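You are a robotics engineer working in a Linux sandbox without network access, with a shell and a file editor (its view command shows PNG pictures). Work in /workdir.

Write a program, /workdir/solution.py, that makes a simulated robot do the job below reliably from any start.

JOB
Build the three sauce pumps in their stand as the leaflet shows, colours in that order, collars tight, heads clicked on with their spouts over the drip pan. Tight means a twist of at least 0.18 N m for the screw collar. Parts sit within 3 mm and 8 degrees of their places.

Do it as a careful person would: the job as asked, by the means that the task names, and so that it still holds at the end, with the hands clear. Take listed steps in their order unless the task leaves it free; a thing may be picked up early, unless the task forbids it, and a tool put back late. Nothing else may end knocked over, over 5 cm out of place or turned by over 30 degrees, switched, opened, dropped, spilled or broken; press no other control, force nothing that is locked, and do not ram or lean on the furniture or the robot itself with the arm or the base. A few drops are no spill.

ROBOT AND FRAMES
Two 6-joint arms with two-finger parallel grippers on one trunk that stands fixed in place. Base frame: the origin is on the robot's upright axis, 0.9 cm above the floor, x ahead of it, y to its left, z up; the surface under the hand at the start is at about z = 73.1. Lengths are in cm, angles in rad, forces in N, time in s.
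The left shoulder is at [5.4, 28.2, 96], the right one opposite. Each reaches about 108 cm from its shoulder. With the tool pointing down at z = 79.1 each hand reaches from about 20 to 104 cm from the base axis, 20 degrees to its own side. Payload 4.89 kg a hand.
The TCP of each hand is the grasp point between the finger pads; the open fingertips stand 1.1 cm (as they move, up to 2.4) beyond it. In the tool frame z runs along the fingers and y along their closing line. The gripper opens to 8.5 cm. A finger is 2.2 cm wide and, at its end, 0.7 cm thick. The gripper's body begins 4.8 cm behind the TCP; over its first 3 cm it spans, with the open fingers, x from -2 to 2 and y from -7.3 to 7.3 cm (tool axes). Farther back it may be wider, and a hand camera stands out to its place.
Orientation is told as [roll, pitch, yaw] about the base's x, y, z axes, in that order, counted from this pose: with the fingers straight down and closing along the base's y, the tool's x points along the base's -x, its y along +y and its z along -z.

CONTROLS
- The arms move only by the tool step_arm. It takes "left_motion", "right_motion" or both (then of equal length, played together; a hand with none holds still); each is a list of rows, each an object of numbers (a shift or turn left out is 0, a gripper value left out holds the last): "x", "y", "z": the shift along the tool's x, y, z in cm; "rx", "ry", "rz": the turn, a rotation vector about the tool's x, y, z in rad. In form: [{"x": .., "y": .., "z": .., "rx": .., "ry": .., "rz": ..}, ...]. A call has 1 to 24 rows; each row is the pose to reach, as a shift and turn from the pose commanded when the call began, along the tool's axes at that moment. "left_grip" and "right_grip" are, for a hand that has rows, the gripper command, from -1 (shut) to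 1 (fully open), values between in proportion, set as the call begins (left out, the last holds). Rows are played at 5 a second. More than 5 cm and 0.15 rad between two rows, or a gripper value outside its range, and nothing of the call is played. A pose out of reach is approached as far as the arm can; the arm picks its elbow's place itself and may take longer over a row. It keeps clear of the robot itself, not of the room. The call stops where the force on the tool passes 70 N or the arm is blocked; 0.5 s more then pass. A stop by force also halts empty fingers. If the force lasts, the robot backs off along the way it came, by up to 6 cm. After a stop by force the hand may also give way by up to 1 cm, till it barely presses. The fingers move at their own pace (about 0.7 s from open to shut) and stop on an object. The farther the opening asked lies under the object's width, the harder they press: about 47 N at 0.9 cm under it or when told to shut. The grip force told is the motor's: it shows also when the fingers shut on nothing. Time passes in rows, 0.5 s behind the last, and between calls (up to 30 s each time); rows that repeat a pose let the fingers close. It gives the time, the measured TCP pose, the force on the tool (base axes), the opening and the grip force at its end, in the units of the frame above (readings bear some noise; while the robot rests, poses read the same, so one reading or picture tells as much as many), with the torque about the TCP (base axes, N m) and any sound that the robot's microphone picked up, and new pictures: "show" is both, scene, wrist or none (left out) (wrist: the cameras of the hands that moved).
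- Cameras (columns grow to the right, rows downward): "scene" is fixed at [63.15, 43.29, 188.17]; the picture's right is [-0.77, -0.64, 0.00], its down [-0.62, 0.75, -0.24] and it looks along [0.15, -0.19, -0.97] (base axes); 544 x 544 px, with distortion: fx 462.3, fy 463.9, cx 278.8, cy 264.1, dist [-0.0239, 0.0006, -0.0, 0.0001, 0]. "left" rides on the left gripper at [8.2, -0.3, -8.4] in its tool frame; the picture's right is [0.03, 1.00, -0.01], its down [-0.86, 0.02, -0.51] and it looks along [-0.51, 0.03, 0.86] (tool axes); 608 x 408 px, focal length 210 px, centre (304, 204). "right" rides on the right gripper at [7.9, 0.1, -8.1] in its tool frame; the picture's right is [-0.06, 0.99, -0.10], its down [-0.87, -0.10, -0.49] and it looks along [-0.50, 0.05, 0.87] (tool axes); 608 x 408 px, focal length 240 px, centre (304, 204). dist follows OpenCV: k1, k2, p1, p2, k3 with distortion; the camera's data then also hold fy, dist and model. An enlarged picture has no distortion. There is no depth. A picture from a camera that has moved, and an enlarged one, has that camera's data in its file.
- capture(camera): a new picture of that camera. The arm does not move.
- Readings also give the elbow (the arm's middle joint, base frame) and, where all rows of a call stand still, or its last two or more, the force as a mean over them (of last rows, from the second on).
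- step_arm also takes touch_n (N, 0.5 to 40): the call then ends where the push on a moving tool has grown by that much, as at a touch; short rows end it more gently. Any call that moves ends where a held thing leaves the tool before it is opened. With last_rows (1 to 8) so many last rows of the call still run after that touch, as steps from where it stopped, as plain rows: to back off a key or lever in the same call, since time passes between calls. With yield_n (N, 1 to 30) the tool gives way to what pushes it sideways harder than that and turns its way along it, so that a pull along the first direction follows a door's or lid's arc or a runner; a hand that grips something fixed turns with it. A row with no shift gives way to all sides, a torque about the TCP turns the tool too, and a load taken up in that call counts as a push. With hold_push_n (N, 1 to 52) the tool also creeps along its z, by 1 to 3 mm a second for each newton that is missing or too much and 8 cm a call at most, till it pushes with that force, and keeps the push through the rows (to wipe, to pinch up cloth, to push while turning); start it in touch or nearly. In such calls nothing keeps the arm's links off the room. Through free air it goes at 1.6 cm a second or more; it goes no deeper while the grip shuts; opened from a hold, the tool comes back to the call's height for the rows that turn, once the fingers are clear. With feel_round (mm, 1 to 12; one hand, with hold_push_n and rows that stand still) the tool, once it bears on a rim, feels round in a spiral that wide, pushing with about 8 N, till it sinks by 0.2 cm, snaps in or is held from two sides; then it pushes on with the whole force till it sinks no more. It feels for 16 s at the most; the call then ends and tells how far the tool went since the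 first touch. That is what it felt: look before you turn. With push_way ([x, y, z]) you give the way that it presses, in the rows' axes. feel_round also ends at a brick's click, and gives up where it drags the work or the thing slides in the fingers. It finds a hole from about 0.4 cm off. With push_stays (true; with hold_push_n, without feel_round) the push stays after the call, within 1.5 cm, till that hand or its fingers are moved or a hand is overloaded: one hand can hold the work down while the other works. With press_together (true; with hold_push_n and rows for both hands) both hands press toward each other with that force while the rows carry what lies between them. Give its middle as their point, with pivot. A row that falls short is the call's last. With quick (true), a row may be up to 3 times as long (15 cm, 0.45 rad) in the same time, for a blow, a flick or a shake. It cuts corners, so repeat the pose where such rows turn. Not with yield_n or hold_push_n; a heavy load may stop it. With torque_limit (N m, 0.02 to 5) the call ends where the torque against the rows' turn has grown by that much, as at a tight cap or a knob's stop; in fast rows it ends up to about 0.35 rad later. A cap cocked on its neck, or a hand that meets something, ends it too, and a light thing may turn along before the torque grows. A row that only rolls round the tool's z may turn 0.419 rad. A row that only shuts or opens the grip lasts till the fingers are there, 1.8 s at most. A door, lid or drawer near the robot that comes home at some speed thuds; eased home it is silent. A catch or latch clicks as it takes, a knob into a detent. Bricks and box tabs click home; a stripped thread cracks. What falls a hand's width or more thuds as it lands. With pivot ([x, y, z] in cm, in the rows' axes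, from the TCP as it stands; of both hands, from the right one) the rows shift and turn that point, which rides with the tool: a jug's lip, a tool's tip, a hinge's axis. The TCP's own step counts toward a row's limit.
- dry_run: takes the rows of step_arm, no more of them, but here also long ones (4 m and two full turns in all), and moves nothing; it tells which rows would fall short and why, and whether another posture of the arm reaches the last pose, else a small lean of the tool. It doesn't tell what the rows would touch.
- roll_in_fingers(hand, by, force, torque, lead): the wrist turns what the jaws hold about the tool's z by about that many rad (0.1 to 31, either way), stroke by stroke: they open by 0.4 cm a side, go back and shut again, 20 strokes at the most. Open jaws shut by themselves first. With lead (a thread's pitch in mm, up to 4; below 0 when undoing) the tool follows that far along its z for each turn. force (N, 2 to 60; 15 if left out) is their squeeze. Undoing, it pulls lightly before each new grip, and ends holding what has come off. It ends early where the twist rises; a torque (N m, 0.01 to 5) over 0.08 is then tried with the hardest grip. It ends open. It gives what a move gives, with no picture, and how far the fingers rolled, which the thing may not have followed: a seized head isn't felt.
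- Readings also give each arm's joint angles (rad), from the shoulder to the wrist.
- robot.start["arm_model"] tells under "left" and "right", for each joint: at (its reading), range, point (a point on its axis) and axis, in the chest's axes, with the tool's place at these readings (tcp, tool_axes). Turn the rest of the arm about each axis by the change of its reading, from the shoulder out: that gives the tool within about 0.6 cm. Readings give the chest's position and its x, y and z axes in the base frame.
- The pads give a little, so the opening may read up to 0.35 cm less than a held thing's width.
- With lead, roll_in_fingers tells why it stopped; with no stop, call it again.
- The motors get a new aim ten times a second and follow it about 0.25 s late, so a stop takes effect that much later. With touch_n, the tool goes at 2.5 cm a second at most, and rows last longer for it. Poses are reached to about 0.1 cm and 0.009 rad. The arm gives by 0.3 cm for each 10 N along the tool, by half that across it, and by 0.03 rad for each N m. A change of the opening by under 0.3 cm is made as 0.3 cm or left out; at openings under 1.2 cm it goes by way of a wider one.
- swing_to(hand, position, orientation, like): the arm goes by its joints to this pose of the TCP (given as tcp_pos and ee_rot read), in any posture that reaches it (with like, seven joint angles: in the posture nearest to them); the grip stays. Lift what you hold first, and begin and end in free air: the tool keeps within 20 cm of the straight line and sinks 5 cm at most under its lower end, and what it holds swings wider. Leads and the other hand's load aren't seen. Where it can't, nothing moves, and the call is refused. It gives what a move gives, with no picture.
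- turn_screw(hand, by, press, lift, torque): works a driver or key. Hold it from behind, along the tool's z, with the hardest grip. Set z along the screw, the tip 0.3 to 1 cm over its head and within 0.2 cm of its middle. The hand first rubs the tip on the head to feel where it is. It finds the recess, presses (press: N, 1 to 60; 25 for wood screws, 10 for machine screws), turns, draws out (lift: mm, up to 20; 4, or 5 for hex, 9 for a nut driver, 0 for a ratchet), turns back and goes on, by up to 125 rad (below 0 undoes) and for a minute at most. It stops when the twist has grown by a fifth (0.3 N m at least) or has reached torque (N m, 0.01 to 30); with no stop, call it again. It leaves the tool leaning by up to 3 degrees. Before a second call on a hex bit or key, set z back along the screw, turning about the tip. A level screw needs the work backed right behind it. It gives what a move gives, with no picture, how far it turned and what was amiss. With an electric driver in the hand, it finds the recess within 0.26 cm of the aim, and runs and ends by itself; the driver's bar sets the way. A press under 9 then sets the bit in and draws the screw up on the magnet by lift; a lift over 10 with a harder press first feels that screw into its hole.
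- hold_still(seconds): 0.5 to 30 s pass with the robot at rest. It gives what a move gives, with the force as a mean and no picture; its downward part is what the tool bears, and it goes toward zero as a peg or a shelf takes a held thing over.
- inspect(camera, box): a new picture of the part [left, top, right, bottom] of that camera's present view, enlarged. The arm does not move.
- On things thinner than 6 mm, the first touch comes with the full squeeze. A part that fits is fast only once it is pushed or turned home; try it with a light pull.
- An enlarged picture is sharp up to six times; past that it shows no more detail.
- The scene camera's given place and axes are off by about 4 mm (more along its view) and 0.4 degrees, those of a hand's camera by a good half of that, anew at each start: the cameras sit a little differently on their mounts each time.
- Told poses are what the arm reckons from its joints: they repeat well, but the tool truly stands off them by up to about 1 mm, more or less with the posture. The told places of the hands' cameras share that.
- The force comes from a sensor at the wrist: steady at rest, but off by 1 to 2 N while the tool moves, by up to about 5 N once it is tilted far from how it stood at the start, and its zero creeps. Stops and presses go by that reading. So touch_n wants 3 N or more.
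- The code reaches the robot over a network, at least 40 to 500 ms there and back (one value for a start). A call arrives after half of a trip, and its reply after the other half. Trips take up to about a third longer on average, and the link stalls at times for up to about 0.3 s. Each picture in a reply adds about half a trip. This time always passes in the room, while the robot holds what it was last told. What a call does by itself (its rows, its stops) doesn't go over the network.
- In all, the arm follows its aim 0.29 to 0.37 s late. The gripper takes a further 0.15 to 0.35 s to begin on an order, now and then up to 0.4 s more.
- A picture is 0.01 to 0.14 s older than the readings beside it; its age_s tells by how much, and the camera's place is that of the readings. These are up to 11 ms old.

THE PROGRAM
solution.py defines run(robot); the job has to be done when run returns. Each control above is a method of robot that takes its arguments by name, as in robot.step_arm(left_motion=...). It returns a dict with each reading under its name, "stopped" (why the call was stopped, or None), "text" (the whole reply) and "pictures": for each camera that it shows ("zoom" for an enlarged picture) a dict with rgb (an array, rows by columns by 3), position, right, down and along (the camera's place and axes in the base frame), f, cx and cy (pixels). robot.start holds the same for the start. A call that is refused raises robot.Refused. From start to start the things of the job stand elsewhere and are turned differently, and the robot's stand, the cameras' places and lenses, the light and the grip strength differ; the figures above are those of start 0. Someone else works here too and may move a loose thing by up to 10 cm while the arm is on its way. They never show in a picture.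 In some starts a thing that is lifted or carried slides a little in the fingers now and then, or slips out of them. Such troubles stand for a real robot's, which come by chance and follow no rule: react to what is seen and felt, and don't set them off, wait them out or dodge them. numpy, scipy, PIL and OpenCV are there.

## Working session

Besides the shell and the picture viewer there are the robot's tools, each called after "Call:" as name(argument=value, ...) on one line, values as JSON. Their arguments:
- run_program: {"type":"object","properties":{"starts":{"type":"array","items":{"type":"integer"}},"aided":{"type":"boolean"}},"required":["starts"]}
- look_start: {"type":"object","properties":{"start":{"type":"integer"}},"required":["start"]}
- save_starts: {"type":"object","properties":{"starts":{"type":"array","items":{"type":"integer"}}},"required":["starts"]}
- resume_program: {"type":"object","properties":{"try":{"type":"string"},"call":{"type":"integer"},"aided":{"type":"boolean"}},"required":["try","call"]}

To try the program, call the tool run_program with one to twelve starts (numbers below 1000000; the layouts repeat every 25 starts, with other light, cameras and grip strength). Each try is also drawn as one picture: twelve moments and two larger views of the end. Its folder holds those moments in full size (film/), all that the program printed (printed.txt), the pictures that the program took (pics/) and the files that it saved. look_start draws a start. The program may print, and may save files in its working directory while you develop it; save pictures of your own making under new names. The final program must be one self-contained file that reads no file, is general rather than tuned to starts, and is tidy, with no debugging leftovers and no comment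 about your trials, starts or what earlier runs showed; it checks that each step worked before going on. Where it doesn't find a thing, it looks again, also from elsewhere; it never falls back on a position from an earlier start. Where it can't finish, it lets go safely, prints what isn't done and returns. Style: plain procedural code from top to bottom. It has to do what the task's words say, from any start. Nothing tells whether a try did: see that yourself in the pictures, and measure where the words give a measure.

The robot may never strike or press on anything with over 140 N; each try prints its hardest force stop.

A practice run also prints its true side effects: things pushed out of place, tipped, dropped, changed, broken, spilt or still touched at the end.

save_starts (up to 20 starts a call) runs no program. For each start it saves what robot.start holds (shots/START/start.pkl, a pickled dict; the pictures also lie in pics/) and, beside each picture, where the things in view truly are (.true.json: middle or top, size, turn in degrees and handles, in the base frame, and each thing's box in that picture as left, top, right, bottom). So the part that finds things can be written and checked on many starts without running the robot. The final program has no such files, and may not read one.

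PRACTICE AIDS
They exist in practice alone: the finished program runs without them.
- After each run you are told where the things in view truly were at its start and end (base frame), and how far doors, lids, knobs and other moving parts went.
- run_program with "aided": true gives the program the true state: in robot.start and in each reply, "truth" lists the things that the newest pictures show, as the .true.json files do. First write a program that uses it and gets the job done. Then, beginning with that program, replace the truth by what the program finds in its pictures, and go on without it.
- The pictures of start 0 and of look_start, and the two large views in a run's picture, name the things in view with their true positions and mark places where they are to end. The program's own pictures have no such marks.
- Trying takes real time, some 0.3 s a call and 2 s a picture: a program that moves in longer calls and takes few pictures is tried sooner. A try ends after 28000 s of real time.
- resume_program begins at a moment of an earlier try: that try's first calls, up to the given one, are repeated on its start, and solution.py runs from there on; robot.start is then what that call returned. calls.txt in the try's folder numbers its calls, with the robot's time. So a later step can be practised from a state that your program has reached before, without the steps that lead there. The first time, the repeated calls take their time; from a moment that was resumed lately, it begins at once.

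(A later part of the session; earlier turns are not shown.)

```bash
cd /workdir && cat src/40_vision.py src/45_search.py
```

```text
# ----------------------------------------------------------------------------
# Vision: fit the edges of a shape to pictures
# ----------------------------------------------------------------------------

# How far a fit may shift (cm) and turn (rad) something along and about x, y, z.
FIXED = (0, 0, 0, 0, 0, 0)
ON_TABLE = (1.0, 1.0, 0.02, 0.002, 0.002, 0.3)
LOOSE = (1.0, 1.0, 0.1, 0.03, 0.03, 0.3)
UPRIGHT = (1.0, 1.0, 0.5, 0, 0, 0.2)
IN_FINGERS = (0.15, 0.03, 0.15, 0.01, 0.04, 0.02)
IN_PLACE = (0.3, 0.3, 0.03, 0, 0, 0.01)
SEATED = (0.15, 0.15, 0.3, 0.003, 0.003, 0.1)
FREE = (0.5, 0.5, 0.5, 0.05, 0.05, 0.1)
CAMERA_PLAY = (0.02, 0.02, 0.02, 0.006, 0.006, 0.006)


def camera_of(picture):
    return picture.tool @ picture.hand.mount


def pixels_of(picture, seen):
    """The pixels of points that are given in the camera's frame."""
    return seen[..., :2] / np.maximum(seen[..., 2:], 0.3) * picture.f + picture.centre


def sample(image, pixels):
    """The values of an image at an array (rows, columns, 2) of pixels; 0 outside it."""
    return cv2.remap(image, pixels.astype(np.float32), None, cv2.INTER_LINEAR)


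def blot(mask, pixels):
    cv2.fillConvexPoly(mask, cv2.convexHull(pixels.round().astype(np.int32)), 0)


def ramp(values, low, high):
    return np.clip((values - low) / (high - low), 0, 1)


def tinted(colours, tint):
    """How well colours, told against the grey around, go with a tint: 0 to 1."""
    red, blue, light = colours[..., 0], colours[..., 2], colours.max(axis=-1)
    warmth = (red - blue) / (red + 0.5)
    pale = ramp(warmth, 0.36, 0.22)
    return {"vivid": ramp(warmth, 0.14, 0.3), "black": pale * ramp(light, 0.7, 0.4),
            "grey": pale * ramp(light, 0.2, 0.45), "white": ramp(colours.min(axis=-1), 0.9, 1.3),
            "any": 1 + 0 * red}[tint]


def make_picture(hand, shot):
    """A picture with its slopes, its colours against the grey around, and its free part."""
    picture = SimpleNamespace(hand=hand, tool=hand.tool, f=shot["f"], rgb=shot["rgb"],
                              centre=np.array([shot["cx"], shot["cy"]], np.float32) - 0.5)
    tip, half = fingertip(hand.opening), hand.opening / 2
    hiding = [box(-2.2, 2.2, -4, 4, -7.5, -5.9)]
    for sign in SIGNS:
        hiding += [box(-1.15, 1.15, sign * (half - 0.04), sign * (half + 0.85), -3, tip + 0.05),
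                   box(-0.9, 0.9, sign * half, sign * (half + 1.6), -3, tip - 0.4),
                   box(-1.6, 1.6, sign * (half + 0.1), sign * (half + 3.3), -5, tip - 3.7),
                   box(-2.1, 2.1, sign * half, sign * (half + 3.3), -7, tip - 4.6)
                   + box(-2.1, 2.1, sign * 0.5, sign * 4, -7.5, -7)]
    picture.free = np.ones(shot["rgb"].shape[:2], np.float32)
    for corners in hiding:
        blot(picture.free, pixels_of(picture, apply(inverse(hand.mount), corners)))
    smooth = cv2.GaussianBlur(shot["rgb"].astype(np.float32), (0, 0), 0.9)
    values = smooth[picture.free > 0][::7]
    plain = values[(values.min(axis=1) > 0.55 * values.max(axis=1)) & (values.max(axis=1) > 60)]
    picture.colours = smooth / (np.median(plain if len(plain) > 500 else values, axis=0) + 1)
    picture.slopes = [cv2.Sobel(smooth, cv2.CV_32F, *order, scale=1 / 8)
                      for order in ((1, 0), (0, 1))]
    return picture


def edges_in_view(thing, picture, others):
    """The edge points of a thing that a picture should show."""
    camera = camera_of(picture)
    index, rim = outline(thing.shape, apply(inverse(thing.pose), camera[:3, 3]))
    points = apply(thing.pose, thing.shape.at[index])
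    seen = apply(inverse(camera), points)
    pixels = pixels_of(picture, seen)
    ways = pixels_of(picture, seen + thing.shape.way[index] @ thing.pose[:3, :3].T
                     @ camera[:3, :3]) - pixels
    shown = (sample(picture.free, pixels[None])[0] > 0.99) & (seen[:, 2] > 2)
    sights = unit(points - camera[:3, 3])
    for other in others:
        passing = np.linalg.norm(np.cross(middle_of(other) - camera[:3, 3], sights), axis=1)
        near = np.flatnonzero(shown & (passing < other.shape.size))
        if other is not thing and len(near):
            into = inverse(other.pose)
            shown[near] = ~crossings(other.shape, apply(into, (points - 0.15 * sights)[near]),
                                     apply(into, camera[:3, 3]))[0]
    normals = unit(ways[:, ::-1] * (-1, 1))
    across = np.column_stack([normals, -(normals * seen[:, :2]).sum(axis=1) / seen[:, 2]])
    outward = (thing.shape.one + thing.shape.two)[index] @ thing.pose[:3, :3].T @ camera[:3, :3]
    across *= np.copysign(1, (across * outward).sum(axis=1, keepdims=True))
    weights = np.minimum(np.linalg.norm(ways, axis=1), 10) * np.where(rim, 0.1, 0.04)
    return SimpleNamespace(points=points[shown], pixels=pixels[shown], normals=across[shown, :2],
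                           across=across[shown] @ camera[:3, :3].T, weights=weights[shown],
                           grain=seen[shown, 2] / picture.f, rim=rim[shown])


def edges_nearby(picture, view, reach, tint):
    """Offsets (cm) and strengths of the picture's edges across each edge point of a view."""
    reach = int(np.clip(reach / np.median(view.grain), 4, 45))
    steps = np.arange(-reach, reach + 1.0)
    pixels = view.pixels[:, None] + steps[:, None] * view.normals[:, None]
    slope_x, slope_y = (sample(slopes, pixels) for slopes in picture.slopes)
    x, y = view.normals.T[..., None, None]
    across = np.linalg.norm(slope_x * x + slope_y * y, axis=2)
    along = np.linalg.norm(slope_y * x - slope_x * y, axis=2)[:, 1:-1]
    left, here, right = across[:, :-2], across[:, 1:-1], across[:, 2:]
    peak = (here > left) & (here >= right) & (here > 2 * along)
    offsets = steps[1:-1] + peak * (left - right) / np.minimum(2 * (left + right) - 4 * here, -1e-6)
    strengths = peak * sample(picture.free, pixels)[:, 1:-1] * here ** 2 / (here ** 2 + 25)
    if tint in ("vivid", "black"):
        inside = sample(picture.colours, pixels[:, 1:-1] - 2.5 * view.normals[:, None])
        strengths *= 1 - 0.9 * view.rim[:, None] * (1 - tinted(inside, tint)) ** 2
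    best = np.argsort(-strengths, axis=1)[:, :5]
    return (np.take_along_axis(offsets, best, 1) * view.grain[:, None],
            np.take_along_axis(strengths, best, 1))


def levers(view, pivot):
    """How far each edge point moves across its edge for a shift and turn in a pivot's axes."""
    return np.hstack([view.across @ pivot[:3, :3],
                      np.cross(view.points - pivot[:3, 3], view.across) @ pivot[:3, :3]])


def share_of(found, weights, normals):
    """The share of edges that is found; less if the thing could slide along all of those."""
    share = found @ weights / (weights.sum() + 2)
    slack = 0.3 * np.eye(3)
    least = np.linalg.eigvals(np.linalg.solve((normals.T * weights) @ normals + slack,
                                              (normals.T * weights * found) @ normals + share * slack))
    return float(share * ramp(least.real.min() / (share + 1e-6), 0.18, 0.52))


def fit(thing, pictures, others=(), play=ON_TABLE, doubt=0.4, pivot=None, growth=0, mount=FIXED):
    """Move a thing onto its edges in the pictures; tell what share of them is there.

    doubt is how far off it may be. Its size may change by growth, and the camera's place on
    the hand by mount. The thing moves in the axes of pivot, or else in the base's.
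    """
    stiffness = 1 / (np.array([*play, growth, *mount]) + 1e-6) ** 2
    moved = np.zeros(13)
    for spread in [*np.geomspace(doubt, 0.02, 6), 0.015]:
        axes = shift(*middle_of(thing)) if pivot is None else pivot
        rows = []
        for picture in pictures:
            view = edges_in_view(thing, picture, others)
            if len(view.points) > 3:
                swell = (view.across * (view.points - thing.pose[:3, 3])).sum(axis=1)
                rows.append((np.column_stack([levers(view, axes), swell,
                                              -levers(view, picture.tool)]),
                             *edges_nearby(picture, view, 3 * spread, thing.tint),
                             view.weights, view.grain))
        if not rows:
            return 0.0
        effects, offsets, strengths, weights, grain = map(np.concatenate, zip(*rows))
        blur = np.hypot(spread, 0.8 * grain)
        step = np.zeros(13)
        for _ in range(6):
            misses = (offsets - (effects @ step)[:, None]) / blur[:, None]
            shares = strengths * np.exp(-0.5 * misses ** 2)
            shares /= shares.sum(axis=1, keepdims=True) + 0.15
            pulls = shares * (weights / (2 * blur) ** 2)[:, None]
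            step = np.linalg.solve((effects.T * pulls.sum(axis=1)) @ effects + np.diag(stiffness),
                                   effects.T @ (pulls * offsets).sum(axis=1) - stiffness * moved)
        moved += step
        place(thing, axes @ shift(*step[:3]) @ spin(*step[3:6]) @ inverse(axes) @ thing.pose)
        thing.shape = sized(thing.shape, thing.shape.scale * (1 + step[6]))
        hand = pictures[0].hand
        hand.mount = shift(*step[7:10]) @ spin(*step[10:]) @ hand.mount
    misses = (offsets - (effects @ step)[:, None]) / np.hypot(0.05, grain)[:, None]
    return share_of((strengths * np.exp(-0.5 * misses ** 2)).max(axis=1), weights, effects[:, :3])


def refit(thing, pictures, others, play, pivot=None):
    """Fit a thing close to where it is thought to be, unless it fits clearly better farther off."""
    start, best, best_pose = thing.pose, -1.0, None
    for doubt in (0.12, 0.35, 0.9):
        place(thing, start)
        share = fit(thing, pictures, others, np.multiply(play, max(1, doubt / 0.3)), doubt, pivot)
        if share > best + 0.04:
            best, best_pose = share, thing.pose
    place(thing, best_pose)
    return best


# ----------------------------------------------------------------------------
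# Vision: search the table for a kind of thing
# ----------------------------------------------------------------------------

BENCH = (54.0, 120.0, -48.0, 92.0)


def bare(picture, things):
    """The free part of a picture that none of these things covers."""
    mask = picture.free.copy()
    for thing in things:
        for corners in thing.shape.solids:
            seen = apply(inverse(camera_of(picture)) @ thing.pose, corners)
            if seen[:, 2].min() > 1:
                blot(mask, pixels_of(picture, seen))
    return mask


def grain_of(world, picture, unexplained):
    """For each pixel, the strength and the (doubled) way of the unexplained edges near it."""
    x, y = picture.slopes
    tensor = np.dstack([(x * x + y * y).sum(2), (y * y - x * x).sum(2), -2 * (x * y).sum(2)])
    unexplained = cv2.erode(unexplained, np.ones((5, 5)))
    tensor *= unexplained[..., None] / np.sqrt(tensor[..., :1] + 16)
    height = camera_of(picture)[2, 3] - world.table
    tensor = cv2.GaussianBlur(tensor, (0, 0), 0.28 * picture.f / height)
    return np.dstack([tensor / (tensor[..., :1] + 2.5), unexplained])


def hint_of(world, picture, grain, tint):
    """For each pixel: is it of this tint and near an edge, and does it stand out of the table?"""
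    per_cm = picture.f / (camera_of(picture)[2, 3] - world.table)
    narrow, wide = (2 * round(radius * per_cm) + 1 for radius in (0.4, 2.0))
    spot, ground = (cv2.medianBlur(picture.rgb, size) + np.float32(20) for size in (narrow, wide))
    fitting = (cv2.blur(tinted(picture.colours, tint), (3, 3)) * grain[..., 3]
               * ramp(cv2.dilate(grain[..., 0], np.ones((wide, wide))), 0.3, 0.6))
    standing_out = ramp(np.abs(spot / ground - 1).max(axis=2), 0.03, 0.2)
    return np.dstack([fitting, fitting * standing_out, grain[..., 3]])


def sketch(shape, azimuth, elevation, count=40):
    """A few edge points, and points a step along their edges, as seen from a direction."""
    index, rim = outline(shape, shape.middle + (spin(z=azimuth) @ spin(y=-elevation))[:3, 0] * 45)
    sums = np.cumsum(np.linalg.norm(shape.way[index], axis=1) * np.where(rim, 1, 0.5))
    index = index[np.searchsorted(sums, (np.arange(count) + 0.5) / count * sums[-1])]
    return np.concatenate([shape.at[index], shape.at[index] + 0.1 * unit(shape.way[index])])


def sightings(picture, points):
    """The pixels of points, and how much the picture counts for each."""
    seen = apply(inverse(camera_of(picture)), points)
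    pixels = pixels_of(picture, seen)
    return pixels, sample(picture.free, pixels) * ramp(np.linalg.norm(seen, axis=-1), 72, 40)


def edge_scores(shape, poses, picture, grain, sketches):
    """For many poses of a shape: the share of its edges that is found, and that is in view."""
    poses = (inverse(camera_of(picture)) @ poses).astype(np.float32)
    eyes = unit(-np.einsum("ni,nij->nj", poses[:, :3, 3], poses[:, :3, :3]) - shape.middle)
    sides = np.column_stack([np.arctan2(eyes[:, 1], eyes[:, 0]), np.arcsin(eyes[:, 2])])
    sides, which = np.unique((sides / 0.3).round() @ (1, 1j), return_inverse=True)
    for side in set(sides) - set(sketches):
        sketches[side] = sketch(shape, 0.3 * side.real, 0.3 * side.imag).astype(np.float32)
    points = np.array([sketches[side] for side in sides])[which]
    pixels, ahead = np.split(pixels_of(
        picture, points @ poses[:, :3, :3].transpose(0, 2, 1) + poses[:, None, :3, 3]), 2, axis=1)
    x, y = np.moveaxis(ahead - pixels, -1, 0)
    found = sample(grain, pixels)
    agreeing = (found[..., 1] * (x * x - y * y) + found[..., 2] * 2 * x * y) / (x * x + y * y + 1e-6)
    return np.array([(agreeing * found[..., 3]).mean(axis=1), found[..., 3].mean(axis=1)])


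def candidates(world, kind, pictures, area, count):
    """The poses on the table at which a kind of thing fits the pictures best."""
    thing = new_thing(world, kind, None)
    shape, size, alike = thing.shape, thing.shape.size, KINDS[kind][2]
    spacing = 1.0 if size > 9 else 0.6
    spots = np.stack(np.meshgrid(np.arange(*area[:2], spacing), np.arange(*area[2:], spacing), 0),
                     axis=-1)[:, :, 0]
    grains = [grain_of(world, picture, bare(picture, world.things)) for picture in pictures]
    hints = [hint_of(world, *pair, thing.tint) for pair in zip(pictures, grains)]
    sketches, poses, scores = {}, [], []
    for rest in rests_of(world, thing):
        middles = spots + apply(rest, shape.middle)
        pixels, weights = zip(*(sightings(picture, middles) for picture in pictures))
        weights = weights / (np.sum(weights, axis=0) + 0.3)
        hint = sum(sample(*pair) * share[..., None] for *pair, share in zip(hints, pixels, weights))
        hint /= hint[..., 2:] + 0.1
        likely = hint[..., 0] > 0.35
        alike_here = alike if abs(rest[2, 2]) > 0.999 else 1
        yaws = max(1, math.ceil(math.tau * size / (1.4 * spacing * alike_here)) if alike_here else 1)
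        for yaw in np.arange(yaws) * math.tau / (yaws * max(alike_here, 1)):
            batch = np.tile(spin(z=yaw) @ rest, (likely.sum(), 1, 1))
            batch[:, :3, 3] += spots[likely]
            shares = np.zeros((2, len(batch)))
            for picture, grain, weight in zip(pictures, grains, weights[:, likely]):
                used = weight > 0.05
                if used.any():
                    shares[:, used] += weight[used] * edge_scores(shape, batch[used], picture,
                                                                  grain, sketches)
            score = shares[0] / (shares[1] + 0.15) + 0.25 * (size < 9) * hint[likely, 1]
            best = np.argsort(-score)[:400]
            poses.append(batch[best])
            scores.append(score[best])
    poses, scores = np.concatenate(poses), np.concatenate(scores)
    marks = poses[:, :3] @ np.array([[*shape.middle, 1], [0, 0, 0, 1], [0, 3 * (alike == 1), 0, 1]]).T
    chosen = []
    while len(chosen) < count and len(scores) and scores.max() > 0.2:
        best = scores.argmax()
        chosen.append(poses[best])
        scores[np.linalg.norm(marks - marks[best], axis=1).max(axis=1) < 2.2] = 0
    return chosen


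def strangeness(world, picture, tint):
    """The edges that no known thing explains, and the pixels of a tint that none explains."""
    unexplained, explained = picture.free.copy(), 0 * picture.free
    for thing in world.things:
        for pixel in edges_in_view(thing, picture, world.things).pixels:
            cv2.circle(unexplained, pixel.round().astype(int), 1, 0, -1)
        if thing.tint == tint:
            explained = np.maximum(explained, 1 - bare(picture, [thing]))
    grain = grain_of(world, picture, unexplained)
    hint = hint_of(world, picture, np.dstack([grain[..., :3], picture.free]), tint)
    return grain, hint[..., int(tint == "grey")] * (1 - 0.8 * explained)


def tumbled(world, thing, pictures, area, seeds):
    """The poses, at any height and slant, at which a thing fits the pictures best.

    Random poses, some of them near the seeds, are scored, and the best are varied by less and less.
    """
    shape, random, sketches = thing.shape, np.random.default_rng(0), {}
    centre, probes = shape.skin.mean(axis=0), random.choice(shape.skin, 24, replace=False)
    radii = np.sqrt(shape.skin.var(axis=0).sum() - shape.skin.var(axis=0))
    grains, hints = zip(*(strangeness(world, picture, thing.tint) for picture in pictures))

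    def rate(poses):
        points = probes @ poses[:, :3, :3].transpose(0, 2, 1) + poses[:, None, :3, 3]
        scores = -ramp(points[..., 2].min(axis=1), world.table - 0.2, world.table - 2)
        for picture, grain, hint in zip(pictures, grains, hints):
            found, shown = edge_scores(shape, poses, picture, grain, sketches)
            inside = sample(hint, sightings(picture, points)[0]).mean(axis=1)
            scores += (found / (shown + 0.3) + 0.6 * inside) / len(pictures)
        return scores

    spots = random.uniform((*area[::2], world.table), (*area[1::2], world.table + 16), (999, 999, 3))
    odds = np.prod([sample(hint, sightings(picture, spots)[0]) + 0.02
                    for picture, hint in zip(pictures, hints)], axis=0, dtype=float).ravel()
    spots = random.choice(spots.reshape(-1, 3), 120000, p=odds / odds.sum())
    axes = Rotation.random(len(spots), random).as_matrix()
    if seeds:
        near = random.choice(seeds, 30000)
        slants = random.normal(0, 0.35, (len(near), 3)) * random.random((len(near), 1))
        spots[:len(near)] = near[:, :3] @ (*centre, 1) + random.normal(0, 2, (len(near), 3))
        axes[:len(near)] = Rotation.from_rotvec(slants).as_matrix() @ near[:, :3, :3]
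    for spread in (0.8, 0.6, 0.4, 0.3, 0.2, 0.12, 0):
        poses = np.tile(np.eye(4), (len(spots), 1, 1))
        poses[:, :3, :3], poses[:, :3, 3] = axes, spots - axes @ centre
        order = np.argsort(-np.concatenate([rate(some) for some in np.array_split(poses, 20)]))
        cells = np.column_stack([spots / 3, axes[:, :, 2] * 2]).round()[order]
        best = order[np.sort(np.unique(cells, axis=0, return_index=True)[1])]
        best = best[:20 + round(800 * spread)]
        kept = np.repeat(best, 60)
        noise = random.normal(0, spread, (2, len(kept), 3)) * (np.arange(len(kept)) % 60 > 0)[:, None]
        spots = spots[kept] + noise[0]
        axes = axes[kept] @ Rotation.from_rotvec(noise[1] * 0.8 / radii).as_matrix()
    return list(poses[best])


def colours_inside(thing, picture, others):
    """The colours of the picture where it shows the thing."""
    eye = camera_of(picture)[:3, 3]
    skin = thing.shape.skin[::1 + len(thing.shape.skin) // 150]
    points = apply(thing.pose, skin + 0.2 * unit(thing.shape.middle - skin))
    pixels, weights = sightings(picture, points[None])
    shown = weights[0] > 0.05
    for other in others:
        if other is not thing and length(middle_of(other) - middle_of(thing)) < 25:
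            into = inverse(other.pose)
            shown &= ~crossings(other.shape, apply(into, points), apply(into, eye))[0]
    return sample(picture.colours, pixels)[0][shown]


def colours_of(world, thing, pictures):
    return np.concatenate([colours_inside(thing, picture, world.things) for picture in pictures])


def hue_of(colours):
    """The hue of the vivid ones among colours: about 0 for red and 1 for yellow."""
    red, green, blue = colours[tinted(colours, "vivid") > 0.5].T
    return float(np.median((green - blue) / (red - blue))) if len(red) > 4 else math.nan


def colouring(world, thing, pictures):
    """How well the colours agree where the pictures should show a thing, 0 to 1."""
    if thing.kind == "plunger" and thing.pose[2, 2] < 0.95:
        return colouring(among(world, without(world.things, thing)),
                         new_thing(world, "seal", thing.pose), pictures)
    colours = colours_of(world, thing, pictures)
    if thing.hue is not None and not abs(hue_of(colours) - thing.hue) < 0.22:
        return 0.0
    return float(ramp(tinted(colours, thing.tint).sum() / (len(colours) + 50), 0.0, 0.45))


def match(world, thing, pictures, **freedom):
    """Fit a thing; tell how well its edges and its colours agree with the pictures, 0 to 1."""
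    return fit(thing, pictures, world.things, **freedom) * colouring(world, thing, pictures)


def depths_in(thing, other):
    """How deep each point of a thing's skin lies in another thing; negative outside."""
    points = apply(inverse(other.pose) @ thing.pose, thing.shape.skin[::3])
    return -np.min([depth_outside(planes, points) for planes in other.shape.planes], axis=0)


def overlaps(world, thing):
    """Whether a thing would stand where another one is, which it neither holds nor can shove off."""
    for other in without(world.things, *family(thing)):
        near = length(middle_of(other) - middle_of(thing)) < thing.shape.size + other.shape.size
        nested = (other.pump is not None and other.kind != thing.kind
                  and length(other.pose[:2, 3] - thing.pose[:2, 3]) < 0.8 and thing.pose[2, 2] > 0.98)
        shoved = thing.kind in ("pan", "bottle") and other.kind in ("barrel", "collar", "head")
        if near and not nested and not shoved and ((depths_in(thing, other) > -0.15).mean() > 0.4
                                                   or depths_in(other, thing).max() > 0.6):
            return True
        if other.kind == "leaflet":
            x, y, z = apply(inverse(other.pose @ SHEET) @ thing.pose, thing.shape.skin).T
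            if ((np.abs(x) < 22) & (z < np.where(y > 2.5, 1, 0))).mean() > 0.3:
                return True
    return False


def search(world, kind, pictures, count=1, area=BENCH, hue=None):
    """Add up to count things of a kind to the world; also give the places that leave doubt."""
    trials = [new_thing(world, kind, pose, hue)
              for pose in candidates(world, kind, pictures, area, 12 + 3 * count)]
    own_size = {"growth": 0.1, "doubt": 1.5} if kind == "leaflet" else {}
    rated = [(match(world, thing, pictures, play=LOOSE, **own_size), thing) for thing in trials]
    found, hunches = [], []
    for share, thing in sorted(rated, key=lambda pair: -pair[0]):
        if len(found) == count or overlaps(world, thing):
            continue
        if share > (0.4 if thing.shape.size > 9 else 0.5):
            settle(world, thing)
            found.append(thing)
            world.things.append(thing)
        elif share > 0.25 and all(length(middle_of(thing) - point) > 8 for point in hunches):
            hunches.append(middle_of(thing))
    return found, hunches[:4]


def by_hue(hues):
    """The names of three hues, of which one is each sauce's; None if they are too alike."""
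    if np.diff(np.sort(hues)).min() > 0.08:
        return [("red", "brown", "yellow")[rank] for rank in np.argsort(np.argsort(hues))]
    return None
```

```bash
cd /workdir && cat src/50_plan.py
```

```text
# ----------------------------------------------------------------------------
# Planning: grips, free spots and ways through the air
# ----------------------------------------------------------------------------

APPROACH = 6.0
NEAR = 97.0
MAKESHIFT = 3
ROUND, FINE = range(0, 360, 15), range(0, 360, 6)
TILTS, SIDEWAYS = range(-135, 136, 15), range(24, 157, 6)


def swivel(line, tilt, sink=0.0):
    """Turn the closing line from y about z, and then tilt the tool about it; in degrees."""
    return spin(z=math.radians(line)) @ shift(x=-sink) @ spin(y=math.radians(tilt))


def full(centre, width, bite, lines, tilts=TILTS, cost=0.0):
    """Holds in which the fingertips reach past a centre by bite."""
    return centre, width, cost, [swivel(line, tilt) @ DOWN @ shift(z=bite)
                                 for line in lines for tilt in tilts]


def shallow(centre, width, depth, lines=FINE, tilts=SIDEWAYS, cost=MAKESHIFT):
    """Holds from the side, in which the pads' corners pass the centre's z axis by depth only."""
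    return centre, width, cost, [
        swivel(line, tilt, depth - 0.5) @ shift(0.6 * np.sign(90 - tilt), 0, -0.5) @ DOWN @ roll
        for roll in turns(2) for line in lines for tilt in tilts]


@cache
def holds():
    """The ways to hold each kind. Makeshift ones are for what lies far off, cramped or fallen."""
    return {
        "stand": [full(shift(0, 3.55, 4.0), 6.8, 1.1, (0, 180), TILTS[8:11]),
                  full(shift(0, 0.45, 4.0), 0.6, 0.9, (0, 180), cost=1),
                  *(full(shift(x, 2.9, 3.6), 2.44, 1.5, (90, 270), cost=2) for x in (-4, 4))],
        "rack": [full(shift(0, 6, 9.9) @ spin(x=lean), 5.0, 1.8, (0, 180), cost=5 * abs(lean))
                 for lean in (-0.25, 0, 0.25)],
        "plate": [full(shift(z=3.5), 6.0, 0.65, (90, 270)),
                  full(shift(z=3.8), 6.0, 0.6, (90, 270), cost=1),
                  shallow(shift(z=3.6), 6.0, 0.07, (90, 270), (30, 45, 60), 2),
                  shallow(shift(z=2.1), 6.0, 0.07, (90, 270)),
                  shallow(shift(z=2.1) @ spin(y=math.pi / 2), 4.2, 0.07, (90, 270)),
                  *(full(shift(x, 0, z), 0.3, 0.3, (0, 180), ROUND, MAKESHIFT + 1)
                    for x in (-2.3, 2.3) for z in (0.7, 3.5))],
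        "pan": [full(shift(z=1.4), 5.24, 0.8, (0, 180)),
                *(full(shift(x, 0, 1.4), 5.24, 0.6, (0, 180), cost=MAKESHIFT) for x in (-7, -3.5, 3.5, 7)),
                *(full(shift(x, y, 1.8), 0.2, 0.4, (0, 180), [0], 2 + abs(x))
                  for x in (-4, 0, 4) for y in (-2.52, 2.52))],
        "bottle": [full(shift(z=8.0), 5.38, 1.1, ROUND[::6]),
                   full(shift(z=10.6), 3.14, 0.7, ROUND[::2], TILTS[5:14], 1.5),
                   *(shallow(shift(z=z), 5.38, -0.5, ROUND[::6]) for z in (2, 5))],
        "barrel": [full(shift(z=11.3), 2.1, 0.8, ROUND, TILTS[3:16]),
                   full(shift(z=8.0), 2.1, 0.6, ROUND, [*TILTS[:7], *TILTS[12:]]),
                   *(shallow(shift(z=z), 0.75, 0.35) for z in (0.8, 2.8, 4.6)),
                   *(shallow(shift(z=z), 2.1, 0.4) for z in (7.4, 10.9)),
                   shallow(shift(z=9.7), 3.12, 0.4)],
        "plunger": [full(shift(z=6.5), 1.2, 1.0, ROUND[::2]),
                    shallow(shift(z=6.3), 1.2, 0.43, FINE, (30, 45, 60), 2),
                    *(shallow(shift(z=z), 1.2, 0.2) for z in (3.3, 6.9)), shallow(shift(z=0.6), 1.44, 0.1)],
        "collar": [full(shift(z=1.1), 4.16, 0.6, ROUND[::2]),
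                   full(shift(z=0.9), 4.16, 0.4, ROUND, ROUND, MAKESHIFT),
                   full(shift(z=2.7), 2.96, 0.3, ROUND, TILTS[4:15], MAKESHIFT)],
        "head": [full(shift(z=1.7), 3.1, 0.9, range(50, 131, 20)),
                 full(shift(z=1.7), 3.1, 0.9, range(230, 311, 20), cost=0.5),
                 *(full(shift(z=1.9), 3.1, 0.3, range(side + 50, side + 131, 10), FINE, MAKESHIFT)
                   for side in (0, 180)),
                 *(shallow(shift(z=z), width, 0.1, (28, 34, 40, 140, 146, 152))
                   for z, width in ((0.7, 2.96), (1.9, 3.1))),
                 *(shallow(shift(0, -y, 1.74) @ spin(x=math.pi / 2), 0.86, 0.4, cost=MAKESHIFT + 1)
                   for y in (3.5, 5.8))],
    }


def grips_of(thing, limit=np.inf):
    """The ways to hold a thing that cost less than a limit, with the tool's pose in its frame."""
    scale, grips = thing.shape.scale, []
    for centre, width, cost, tools in holds()[thing.kind]:
        width *= scale
        poses = frame(centre[:3, :3], scale * centre[:3, 3]) @ tools @ shift(z=-fingertip(width))
        grips += [SimpleNamespace(pose=pose, width=width, cost=cost,
                                  opening=width + (1 if cost < MAKESHIFT else 0.6))
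                  for pose in poses if cost < limit]
    return grips


def obstacles(things):
    return cKDTree(np.concatenate([np.empty((0, 3))]
                                  + [apply(thing.pose, thing.shape.skin) for thing in things]))


def gaps(world, tree, centres, radii, enough):
    """The room around each ball, up to enough."""
    room = np.minimum(centres[..., 2] - world.table - radii, enough)
    for radius in np.unique(radii):
        alike = radii == radius
        nearest = tree.query(centres[:, alike], distance_upper_bound=radius + enough)[0]
        room[:, alike] = np.minimum(room[:, alike], nearest - radius)
    return room


def clearance(world, tree, hand, poses, balls, enough=2.5):
    """For each tool pose, the least room around the fingers and around the rest of the arm."""
    joints = posture(hand, poses).joints
    links = np.concatenate([np.linspace(joints[:, k], joints[:, k + 1], count, axis=1)[:, 1:]
                            for k, count in enumerate((6, 3, 3))], axis=1)
    centres = balls[:, :3] @ poses[:, :3, :3].transpose(0, 2, 1) + poses[:, None, :3, 3]
    radii = np.concatenate([balls[:, 3], np.full(links.shape[1], 6.5)])
    room = gaps(world, tree, np.concatenate([centres, links], axis=1), radii, enough)
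    return room[:, radii < 1].min(axis=1), room[:, radii >= 1].min(axis=1)


def effort(hand, poses):
    """What it costs an arm to hold each tool pose; endless where it can't."""
    held = posture(hand, poses)
    tilt = np.arccos(np.clip(-poses[..., 2, 2], -1, 1))
    cost = 1.5 * tilt ** 2 + 0.05 * held.angles[..., 3] ** 2 + 0.5 * ramp(held.stretch, 77, 81)
    return np.where(held.reached & (tilt < 1.2), cost, np.inf)


def grip_costs(world, grips, poses, tree=None):
    """The cost of each (pose of a thing, hand, grip), of taking or leaving the thing there."""
    if len(poses) > 1 and len(poses) * len(grips) > 12000:
        return np.concatenate([grip_costs(world, grips, half, tree) for half in np.array_split(poses, 2)])
    tools = np.asarray(poses)[:, None] @ np.array([grip.pose for grip in grips])
    openings = np.array([grip.opening for grip in grips])
    costs = []
    for hand in world.hands:
        cost = effort(hand, tools) + [grip.cost for grip in grips]
        cost[~posture(hand, shift(z=APPROACH) @ tools).reached] = np.inf
        cost[~posture(hand, tools @ shift(z=-APPROACH)).reached] = np.inf
        for opening in np.unique(openings) if tree else ():
            for back, shut in ((0, 0), (0, 1), (0.4 * APPROACH, 0), (APPROACH, 0)):
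                tried = np.isfinite(cost) & (openings == opening)
                fingers, rest = clearance(world, tree, hand, tools[tried] @ shift(z=-back),
                                          gripper_balls(opening - shut), 1.5)
                crowding = 0.4 * ramp(fingers, 0.8, 0) ** 2 + 0.4 * ramp(rest, 1.5, 0)
                cost[tried] += np.where((fingers > 0.06) & (rest > 0.2), crowding, np.inf)
        costs.append(cost)
    return np.stack(costs, axis=1)


def footprint(thing, pose=None):
    points = apply(thing.pose if pose is None else pose, thing.shape.skin)
    return thinned(points[:, :2], 1.0)


def table_border(world):
    """The lines round the things on the table, with some more room to the left and right."""
    points = np.concatenate([footprint(thing) for thing in world.things])
    wider = np.concatenate([points + (0, 8), points - (0, 8)])
    wider = wider[np.abs(wider[:, 1] - points[:, 1].mean()) < 55]
    return ConvexHull(np.concatenate([points, wider])).equations


def inside_table(world, points):
    """How far points (x, y) lie inside the known part of the table."""
    return -(points @ world.border[:, :2].T + world.border[:, 2]).max(axis=-1)


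def free_poses(world, thing, shunned=(), rests=1):
    """Roomy places all over the table to put a thing down, off the shunned footprints."""
    others = without(world.things, *family(thing))
    taken = cKDTree(np.concatenate([*map(footprint, others), *shunned,
                                    *(footprint(other, other.home) for other in others)]))
    spots = np.mgrid[BENCH[0]:NEAR:2, BENCH[2]:BENCH[3]:2].reshape(2, -1).T
    poses, costs = [], []
    for way in rests_of(world, thing)[:rests]:
        for rest in turns(12) @ way:
            covered = spots[:, None] + footprint(thing, rest)
            room = taken.query(covered, distance_upper_bound=8)[0].min(axis=1)
            margin = inside_table(world, covered).min(axis=1)
            cost = (2 * ramp(room, 8, 0) ** 2 + ramp(margin, 6, 0)
                    + 0.02 * np.linalg.norm(spots - middle_of(thing)[:2], axis=1))
            order = [k for k in np.argsort(cost) if room[k] > 1.5 and margin[k] > 0]
            cells = np.unique((spots[order] / 16).round(), axis=0, return_index=True)[1]
            poses += [shift(*spots[order[k]]) @ rest for k in cells]
            costs += [cost[order[k]] for k in cells]
    return np.reshape(poses, (-1, 4, 4)), np.reshape(costs, (-1, 1, 1))


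def within_reach(hand, pose):
    """A pose, drawn in toward the shoulder as far as the arm needs."""
    inward = unit(SHOULDER[:2] * (1, hand.side) - pose[:2, 3])
    while posture(hand, pose).stretch > 80.8:
        pose = shift(*0.5 * inward) @ pose
    return pose


def detour(world, hand, goal):
    """How far aside to carry a load at half way, so that it passes over bare table."""
    start, end = middle_of(hand.load)[:2], apply(goal @ hand.hold, hand.load.shape.middle)[:2]
    offsets = np.mgrid[-24:25:2, -24:25:2].reshape(2, -1).T
    bends = (start + end) / 2 + offsets
    ways = np.concatenate([np.linspace(start, bends, 25), np.linspace(bends, end, 25)])
    taken = cKDTree(np.concatenate([*map(footprint, without(world.things, *family(hand.load)))]))
    far = np.linalg.norm(ways - SHOULDER[:2] * (1, hand.side), axis=-1)
    risks = (1 + 4 * ramp(taken.query(ways)[0], 6, 1) + 16 * ramp(inside_table(world, ways), 13, 0) ** 2
             + 8 * ramp(far, 84, 92))
    costs = (risks[1:] * np.linalg.norm(np.diff(ways, axis=0), axis=-1)).sum(axis=0)
    return offsets[np.argmin(costs + 0.1 * np.linalg.norm(offsets, axis=1))]


def travel(world, hand, goal, opening=None):
    """Go to a pose through the air: an empty hand well above everything, a load low and slowly."""
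    balls = gripper_balls(max(hand.opening, opening or 0))
    passage = [hand.aim] + between(hand, hand.aim, goal, 2.0 if hand.load else 4.0)
    floors = [max(world.table + 16, min(hand.aim[2, 3], goal[2, 3]))] * len(passage)
    if hand.load:
        points = thinned(apply(hand.hold, hand.load.shape.skin), 1.2)
        balls = np.concatenate([balls, np.column_stack([points, np.full(len(points), 0.4)])])
        aside = detour(world, hand, goal)
        passage = [shift(*aside * (1 - abs(part))) @ pose
                   for part, pose in zip(np.linspace(-1, 1, len(passage)), passage)]
        floors = [pose[2, 3] + world.table + 2.5 - lowest(hand.load, pose @ hand.hold)
                  for pose in passage]
    tree = obstacles(without(world.things, *family(hand.load)))
    levels = []
    for pose, floor in zip(passage, floors):
        tried = np.array([shift(z=floor - pose[2, 3] + rise) @ pose for rise in range(26)])
        room = np.min(clearance(world, tree, hand, tried, balls, 1.6), axis=0)
        levels.append(floor + 1 + max(np.flatnonzero(room < 1.5), default=-1))
    levels[0], levels[-1] = max(levels[0], hand.aim[2, 3]), max(levels[-1], goal[2, 3])
    places = np.array(passage)[:, :2, 3]
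    spans = np.linalg.norm(places - places[:, None], axis=-1)
    levels = (levels - (4 if hand.load else 0.7) * np.maximum(spans - 4.2, 0)).max(axis=1)
    stops = [hand.aim, *(within_reach(hand, shift(z=level - pose[2, 3]) @ pose)
                         for pose, level in zip(passage, levels)), goal]
    path = [pose for one, two in zip(stops, stops[1:]) if max(apart(one, two)) > 0.001
            for pose in between(hand, one, two, 3.5 if hand.load else 4.9)]
    if not play(hand, path + [goal] * 2, opening):
        raise Mishap(f"the {hand.name} arm was stopped: {hand.reply['stopped']}")


def rest_pose(hand):
    return shift(48, 50 * hand.side, 110) @ DOWN


def take_turn(world, hand):
    """Get the other hand out of this one's way."""
    for other in without(world.hands, hand):
        if apart(other.aim, rest_pose(other))[0] > 1:
            travel(world, other, rest_pose(other))
```

```bash
cd /workdir && cat src/60_look.py
```

```text
# ----------------------------------------------------------------------------
# Looking: the survey, the leaflet, and finding a thing again
# ----------------------------------------------------------------------------

COUNTS = {"bottle": 3, "pan": 1, "stand": 1, "rack": 1, "head": 3, "collar": 3}


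def around(point, reach):
    return point[0] - reach, point[0] + reach, point[1] - reach, point[1] + reach


def snap(hand, points=None):
    """A picture from a hand's camera: its whole view, or enlarged around these points."""
    if points is not None:
        size = np.array(hand.lens.rgb.shape[1::-1])
        seen = apply(inverse(hand.tool @ hand.mount), points)
        pixels = np.clip(pixels_of(hand.lens, seen), 0, size)
        half = size / 2 * max(((np.ptp(pixels, axis=0) + 24) / size).max(), 0.22)
        if half[0] < 0.45 * size[0]:
            middle = np.clip((pixels.min(axis=0) + pixels.max(axis=0)) / 2, half, size - half)
            part = [int(value) for value in (*(middle - half), *(middle + half))]
            reply = hand.robot.inspect(camera=hand.name, box=part)
            return make_picture(hand, reply["pictures"]["zoom"])
    return make_picture(hand, hand.robot.capture(camera=hand.name)["pictures"][hand.name])


def look_at(world, point, radius, distance=28.0, hands=None, earlier=(), slants=(0.15, 0.4, 0.7)):
    """Take a picture of what lies round a point, from a clear side unlike the earlier ones."""
    views = np.array([shift(*point) @ heading @ spin(y=slant) @ roll @ spin(y=0.3) @ DOWN
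                      for heading in turns(12) for slant in slants for roll in turns(12)])
    tree = obstacles(world.things)
    best = (np.inf, None, None)
    for hand in hands or world.hands:
        tools = views @ shift(*-hand.mount[:3, 3] - distance * spin(y=-0.3)[:3, 2])
        eyes = (tools @ hand.mount)[:, :3, 3]
        sights = np.linspace(point + 3 * unit(eyes - point), eyes, 20, axis=1)
        cost = (effort(hand, tools) + 0.02 * np.linalg.norm(tools[:, :3, 3] - hand.aim[:3, 3], axis=1)
                + 2 * ramp(tree.query(sights, distance_upper_bound=2)[0].min(axis=1), 2, 0))
        for picture in earlier:
            camera = camera_of(picture)
            cost += 2 * ramp(unit(eyes - point) @ unit(camera[:3, 3] - point), 0.85, 1)
            cost += 1.5 * ramp(tools[:, :3, 1] @ picture.tool[:3, 1], -0.5, 1)
        cost[np.min(clearance(world, tree, hand, tools, gripper_balls(OPEN)), axis=0) < 2] = np.inf
        if cost.min() < best[0]:
            best = (cost.min(), hand, tools[cost.argmin()])
    _, hand, tool = best
    if hand is None:
        if distance > 55:
            raise RuntimeError("no hand gets a view of the place")
        return look_at(world, point, radius, distance + 10, hands, earlier, slants)
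    take_turn(world, hand)
    travel(world, hand, tool, OPEN)
    return snap(hand, point + radius * np.concatenate([np.eye(3), -np.eye(3)]))


def sweep(world, rows):
    """Pictures of the whole table from high above it; rows are (x, z, tilt) of the tool."""
    pictures = []
    for hand, stations in zip(world.hands, ([68, 43, 18], [-32, -6])):
        for x, z, tilt in rows:
            for y in stations:
                if not move(hand, shift(x, y, z) @ spin(y=-tilt) @ DOWN, opening=OPEN):
                    raise RuntimeError(f"the {hand.name} arm was stopped in its survey")
                pictures.append(snap(hand))
            stations.reverse()
        move(hand, rest_pose(hand))
    return pictures


def place_camera(hand):
    """Find where the camera sits on the hand, by the open fingers in its picture."""
    pads = SimpleNamespace(shape=pads_shape(hand.opening), pose=hand.tool, tint="any", parts=[])
    picture = snap(hand, apply(hand.tool, pads.shape.corners))
    picture.free[:] = 1
    told = hand.mount
    if fit(pads, [picture], play=FIXED, doubt=0.3, mount=(0.3, 0.3, 0.3, 0, 0, 0)) < 0.4:
        hand.mount = told


def find_table(world, pictures):
    """Get a first idea of the table's height, as that at which a bottle fits best."""
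    trials = []
    for world.table in np.arange(71.5, 77, 1.0):
        for pose in candidates(world, "bottle", pictures, BENCH, 2):
            bottle = new_thing(world, "bottle", pose)
            share = match(world, bottle, pictures, play=UPRIGHT, growth=0.03, doubt=0.6)
            trials.append((share, bottle.pose[2, 3], bottle.shape.scale))
    share, world.table, world.scale = max(trials, default=(0, None, world.scale))
    return share > 0.45


def calibrate(world, hand, thing):
    """Trim the camera's axes, the table's height and the set's scale by four views of a thing."""
    for _ in range(3):
        pictures = []
        for distance in (34, 27, 31, 27):
            pictures.append(look_at(world, middle_of(thing), min(thing.shape.size + 3, 13),
                                    distance, [hand], pictures))
        if all(still_there(world, thing, [picture], 0.3) for picture in pictures):
            break
        find_again(world, thing)
    else:
        raise RuntimeError(f"the {thing.kind} can't be measured")
    match(world, thing, pictures, play=UPRIGHT, growth=0.02, mount=CAMERA_PLAY)
    rise = shift(z=thing.pose[2, 3] - world.table)
    world.table, world.scale = thing.pose[2, 3], thing.shape.scale
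    for other in without(world.things, thing, *all_of(world, "leaflet")):
        other.shape, other.pose = sized(other.shape, world.scale), rise @ other.pose


def looks(world, point, radius, count=2, **how):
    """Pictures of a place from several sides, by one hand."""
    pictures = [look_at(world, point, radius, **how)]
    while len(pictures) < count:
        pictures.append(look_at(world, point, radius, hands=[pictures[0].hand], earlier=pictures, **how))
    return pictures


def all_over():
    """Places (x, y) whose surroundings cover the bench."""
    return [np.array([x, y]) for x in np.arange(BENCH[0] + 12, BENCH[1] - 10, 19)
            for y in np.arange(BENCH[2] + 14, BENCH[3], 28)]


def find_all(world, kind, count, pictures, area=BENCH, hue=None):
    """Find so many things of a kind; look closer where there is doubt, and at last everywhere."""
    found, hunches = search(world, kind, pictures, count, area, hue)
    hunches += [apply(rack.pose, (0, y, 1)) for rack in all_of(world, "rack") for y in (6, 12)]
    hunches += [np.append(spot, world.table) for spot in all_over()]
    for point in hunches:
        if len(found) < count:
            closer = looks(world, point, 15)
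            found += search(world, kind, closer, count - len(found), around(point, 18), hue)[0]
    if len(found) < count:
        raise RuntimeError(f"a {kind} was not found")
    return found


def name_colours(world, parts, pictures):
    """Tell three coloured parts apart, by a closer look if need be."""
    hues = [hue_of(colours_of(world, part, pictures)) for part in parts]
    if not by_hue(hues):
        hues = [hue_of(colours_of(world, part, looks(world, middle_of(part), 12)))
                for part in parts]
    if not by_hue(hues):
        raise RuntimeError(f"the colours of the {parts[0].kind}s can't be told apart")
    for part, hue, name in zip(parts, hues, by_hue(hues)):
        part.hue, part.colour = hue, name


def best_block(world, pictures, area):
    """The likeliest block with its three name plates, and how well the worst of them fits."""
    best = (0.0, None)
    for pose in candidates(world, "plates", pictures, area, 8):
        plates = new_thing(world, "plates", pose)
        fit(plates, pictures, world.things)
        block = new_thing(world, "block", plates.pose)
        block.parts = [new_thing(world, "plate", block.pose @ shift(0, y * world.scale, 0.53))
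                       for y in SLOTS]
        trial = among(world, world.things + family(block))
        share = min([match(trial, plate, pictures) for plate in 2 * block.parts][3:])
        if share > best[0]:
            best = (share, block)
    return best


def find_plates(world, pictures):
    """Find the block with the name plates, and confirm it by a closer look."""
    block = best_block(world, pictures, BENCH)[1]
    for spot in ([block.pose[:2, 3]] * 2 if block else []) + all_over():
        closer = looks(world, np.append(spot, world.table + 3), 12, 3)
        share, block = best_block(world, closer, around(spot, 15))
        if share > 0.42:
            world.things += family(block)
            plates, block.parts = block.parts, []
            refit(block, closer, world.things, IN_PLACE)
            block.parts = plates
            return name_colours(world, plates, closer)
    raise RuntimeError("the name plates were not found")


def survey(world):
    """Find everything on the table, and tell the coloured parts apart."""
    for hand in world.hands:
        move(hand, shift(z=max(108 - hand.aim[2, 3], 0)) @ hand.aim, opening=OPEN)
        move(hand, rest_pose(hand))
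        place_camera(hand)
    pictures = sweep(world, [(68, 110, 0.0), (86, 108, 0.25)])
    if not find_table(world, pictures):
        pictures += sweep(world, [(60, 106, 0.0), (76, 106, 0.0)])
        if not find_table(world, pictures):
            raise RuntimeError("the table with the parts was not found")
    leaflet = find_all(world, "leaflet", 1, pictures)
    for hand, kind in zip(world.hands[::-1], ("head", "bottle")):
        calibrate(world, hand, min(find_all(world, kind, 2, pictures),
                                   key=lambda thing: apart(thing.pose, rest_pose(hand))[0]))
    world.things = leaflet
    for kind, count in COUNTS.items():
        found = find_all(world, kind, count, pictures)
        if kind in ("bottle", "head"):
            name_colours(world, found, pictures)
        if kind == "rack":
            rack = found[0]
            rack.parts = [new_thing(world, "plunger", rack.pose @ shift(x * world.scale, 0, 0.48))
                          for x in RACK_HOLES]
            world.things += rack.parts
    find_plates(world, pictures)
    find_all(world, "barrel", 3, pictures)


def read_leaflet(world):
    """The colours from left to right, as the view from above and the bottles' step agree."""
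    leaflet = all_of(world, "leaflet")[0]
    panels = ([(14.1, 7.5), (16.4, 7.5), (18.7, 7.5)], [(7.1, 21.2), (8.8, 20.6), (10.5, 20.0)])
    patch = np.mgrid[-0.5:0.6:0.1, -0.5:0.6:0.1, 0:1].reshape(3, -1).T
    pictures, readings = [], []
    for _ in range(4):
        point = apply(leaflet.pose @ SHEET, (12, 13, 0))
        pictures.append(look_at(world, point, 15, 38, earlier=pictures))
        match(world, leaflet, pictures[-1:])
        for panel in panels:
            pixels, weights = sightings(pictures[-1], np.array(
                [apply(leaflet.pose, leaflet.shape.scale * apply(SHEET @ shift(x, y), patch))
                 for x, y in panel]))
            order = weights.min() > 0 and by_hue([*map(hue_of, sample(pictures[-1].colours, pixels))])
            if order and order in readings:
                return order
            readings.append(order)
    raise RuntimeError("the leaflet could not be read")


def still_there(world, thing, pictures, enough=0.4):
    """Bring the known pose of a thing up to date; tell whether it is seen there, glare aside."""
    for picture in pictures:
        picture.free *= cv2.dilate(np.float32(picture.rgb.min(axis=2) < 240), np.ones((13, 13)))
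    before = thing.pose
    level = np.abs(before[2, :3]).max() > 0.9999
    share = refit(thing, pictures, world.things, ON_TABLE if level else LOOSE)
    if share * max(colouring(world, thing, pictures), 0.72) > enough:
        if level:
            keep_level(thing, before)
        return True
    place(thing, before)
    return False


def rate_poses(world, thing, poses, pictures):
    """Fit a thing from each of these poses; give (share, pose) for the fits that could be true."""
    rated = []
    for pose in poses:
        if thing.kind == "pan" and pose[2, 2] < 0:
            pose = pose @ shift(*2 * thing.shape.middle) @ DOWN
        place(thing, pose)
        share = match(world, thing, pictures, play=FREE if thing.kind in STEPS else ON_TABLE, doubt=0.3)
        sunk = lowest(thing, thing.pose) < world.table - 0.3 - 0.03 * thing.shape.size
        if share > 0.3 and not sunk and not overlaps(world, thing):
            rated.append((share, thing.pose))
    return rated


def turn_name_up(world, plate, pictures):
    """Make the pose of a plate agree with its lettering, which runs along its upper edge."""
    band = np.mgrid[-2:2.01:0.1, 0:1, 2.7:3.61:0.1].reshape(3, -1).T * world.scale
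    poses = [plate.pose, plate.pose @ shift(z=4.2 * world.scale) @ spin(y=math.pi)]
    flicker = np.zeros(2)
    for picture in pictures:
        facing = abs(unit(camera_of(picture)[:3, 3] - middle_of(plate)) @ plate.pose[:3, 1])
        pixels, weights = sightings(picture, np.array([apply(pose, band) for pose in poses]))
        slopes = np.linalg.norm([sample(slope, pixels) for slope in picture.slopes], axis=(0, 3))
        flicker += facing * np.median(slopes * weights, axis=1)
    place(plate, poses[flicker.argmax()])


def glimpses(world, thing, guesses, pictures, area):
    """The (share, pose) of each place in an area where a thing may lie, the likeliest first."""
    trial, rest = twin(thing), among(world, without(world.things, *family(thing)))
    scene = among(world, rest.things + family(trial))
    poses = guesses + nooks(world, thing) + candidates(rest, thing.kind, pictures, area, 20)
    rated, distinct = rate_poses(scene, trial, poses, pictures), []
    if thing.kind in STEPS and all(share < 0.76 for share, _ in rated):
        poses = tumbled(rest, thing, pictures, area, guesses + [pose for _, pose in rated])
        rated += rate_poses(scene, trial, poses, pictures)
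    for share, pose in sorted(rated, key=lambda pair: -pair[0]):
        if all(length(apply(pose - other, thing.shape.middle)) > 4 for _, other in distinct):
            distinct.append((share, pose))
    return distinct


def locate(world, thing, guesses, pictures, area):
    """Find a thing in an area, however it lies, and confirm that by a closer look."""
    for _, pose in glimpses(world, thing, guesses, pictures, area)[:3]:
        trial = twin(thing)
        place(trial, pose)
        closer = looks(among(world, without(world.things, thing) + family(trial)),
                       middle_of(trial), thing.shape.size + 2, 3, distance=24, slants=(0.4, 0.7))
        for share, better in glimpses(world, thing, [pose], closer, around(middle_of(trial), 4)):
            if share > 0.4:
                place(thing, better)
                if thing.kind == "plate":
                    turn_name_up(world, thing, closer)
                settle(world, thing)
                return True
    return False


def find_again(world, thing, guesses=()):
    """Search for a thing that may have moved: where it was, along its way, and then all over."""
    guesses = [thing.pose, *guesses]
    spots = [apply(pose, thing.shape.middle)[:2] for pose in guesses]
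    for spot in spots + sorted(all_over(), key=lambda spot: length(spot - spots[0])):
        pictures = looks(among(world, without(world.things, thing)),
                         np.append(spot, world.table + 3), 18, 3, distance=32)
        for holder in world.things:
            if (holder.pump is None and any(part is thing for part in holder.parts)
                    and not still_there(world, holder, pictures)):
                return find_again(world, holder)
        detach(world, thing)
        if locate(world, thing, guesses, pictures, around(spot, 22)):
            return None
    raise RuntimeError(f"a {thing.kind} is lost")
```

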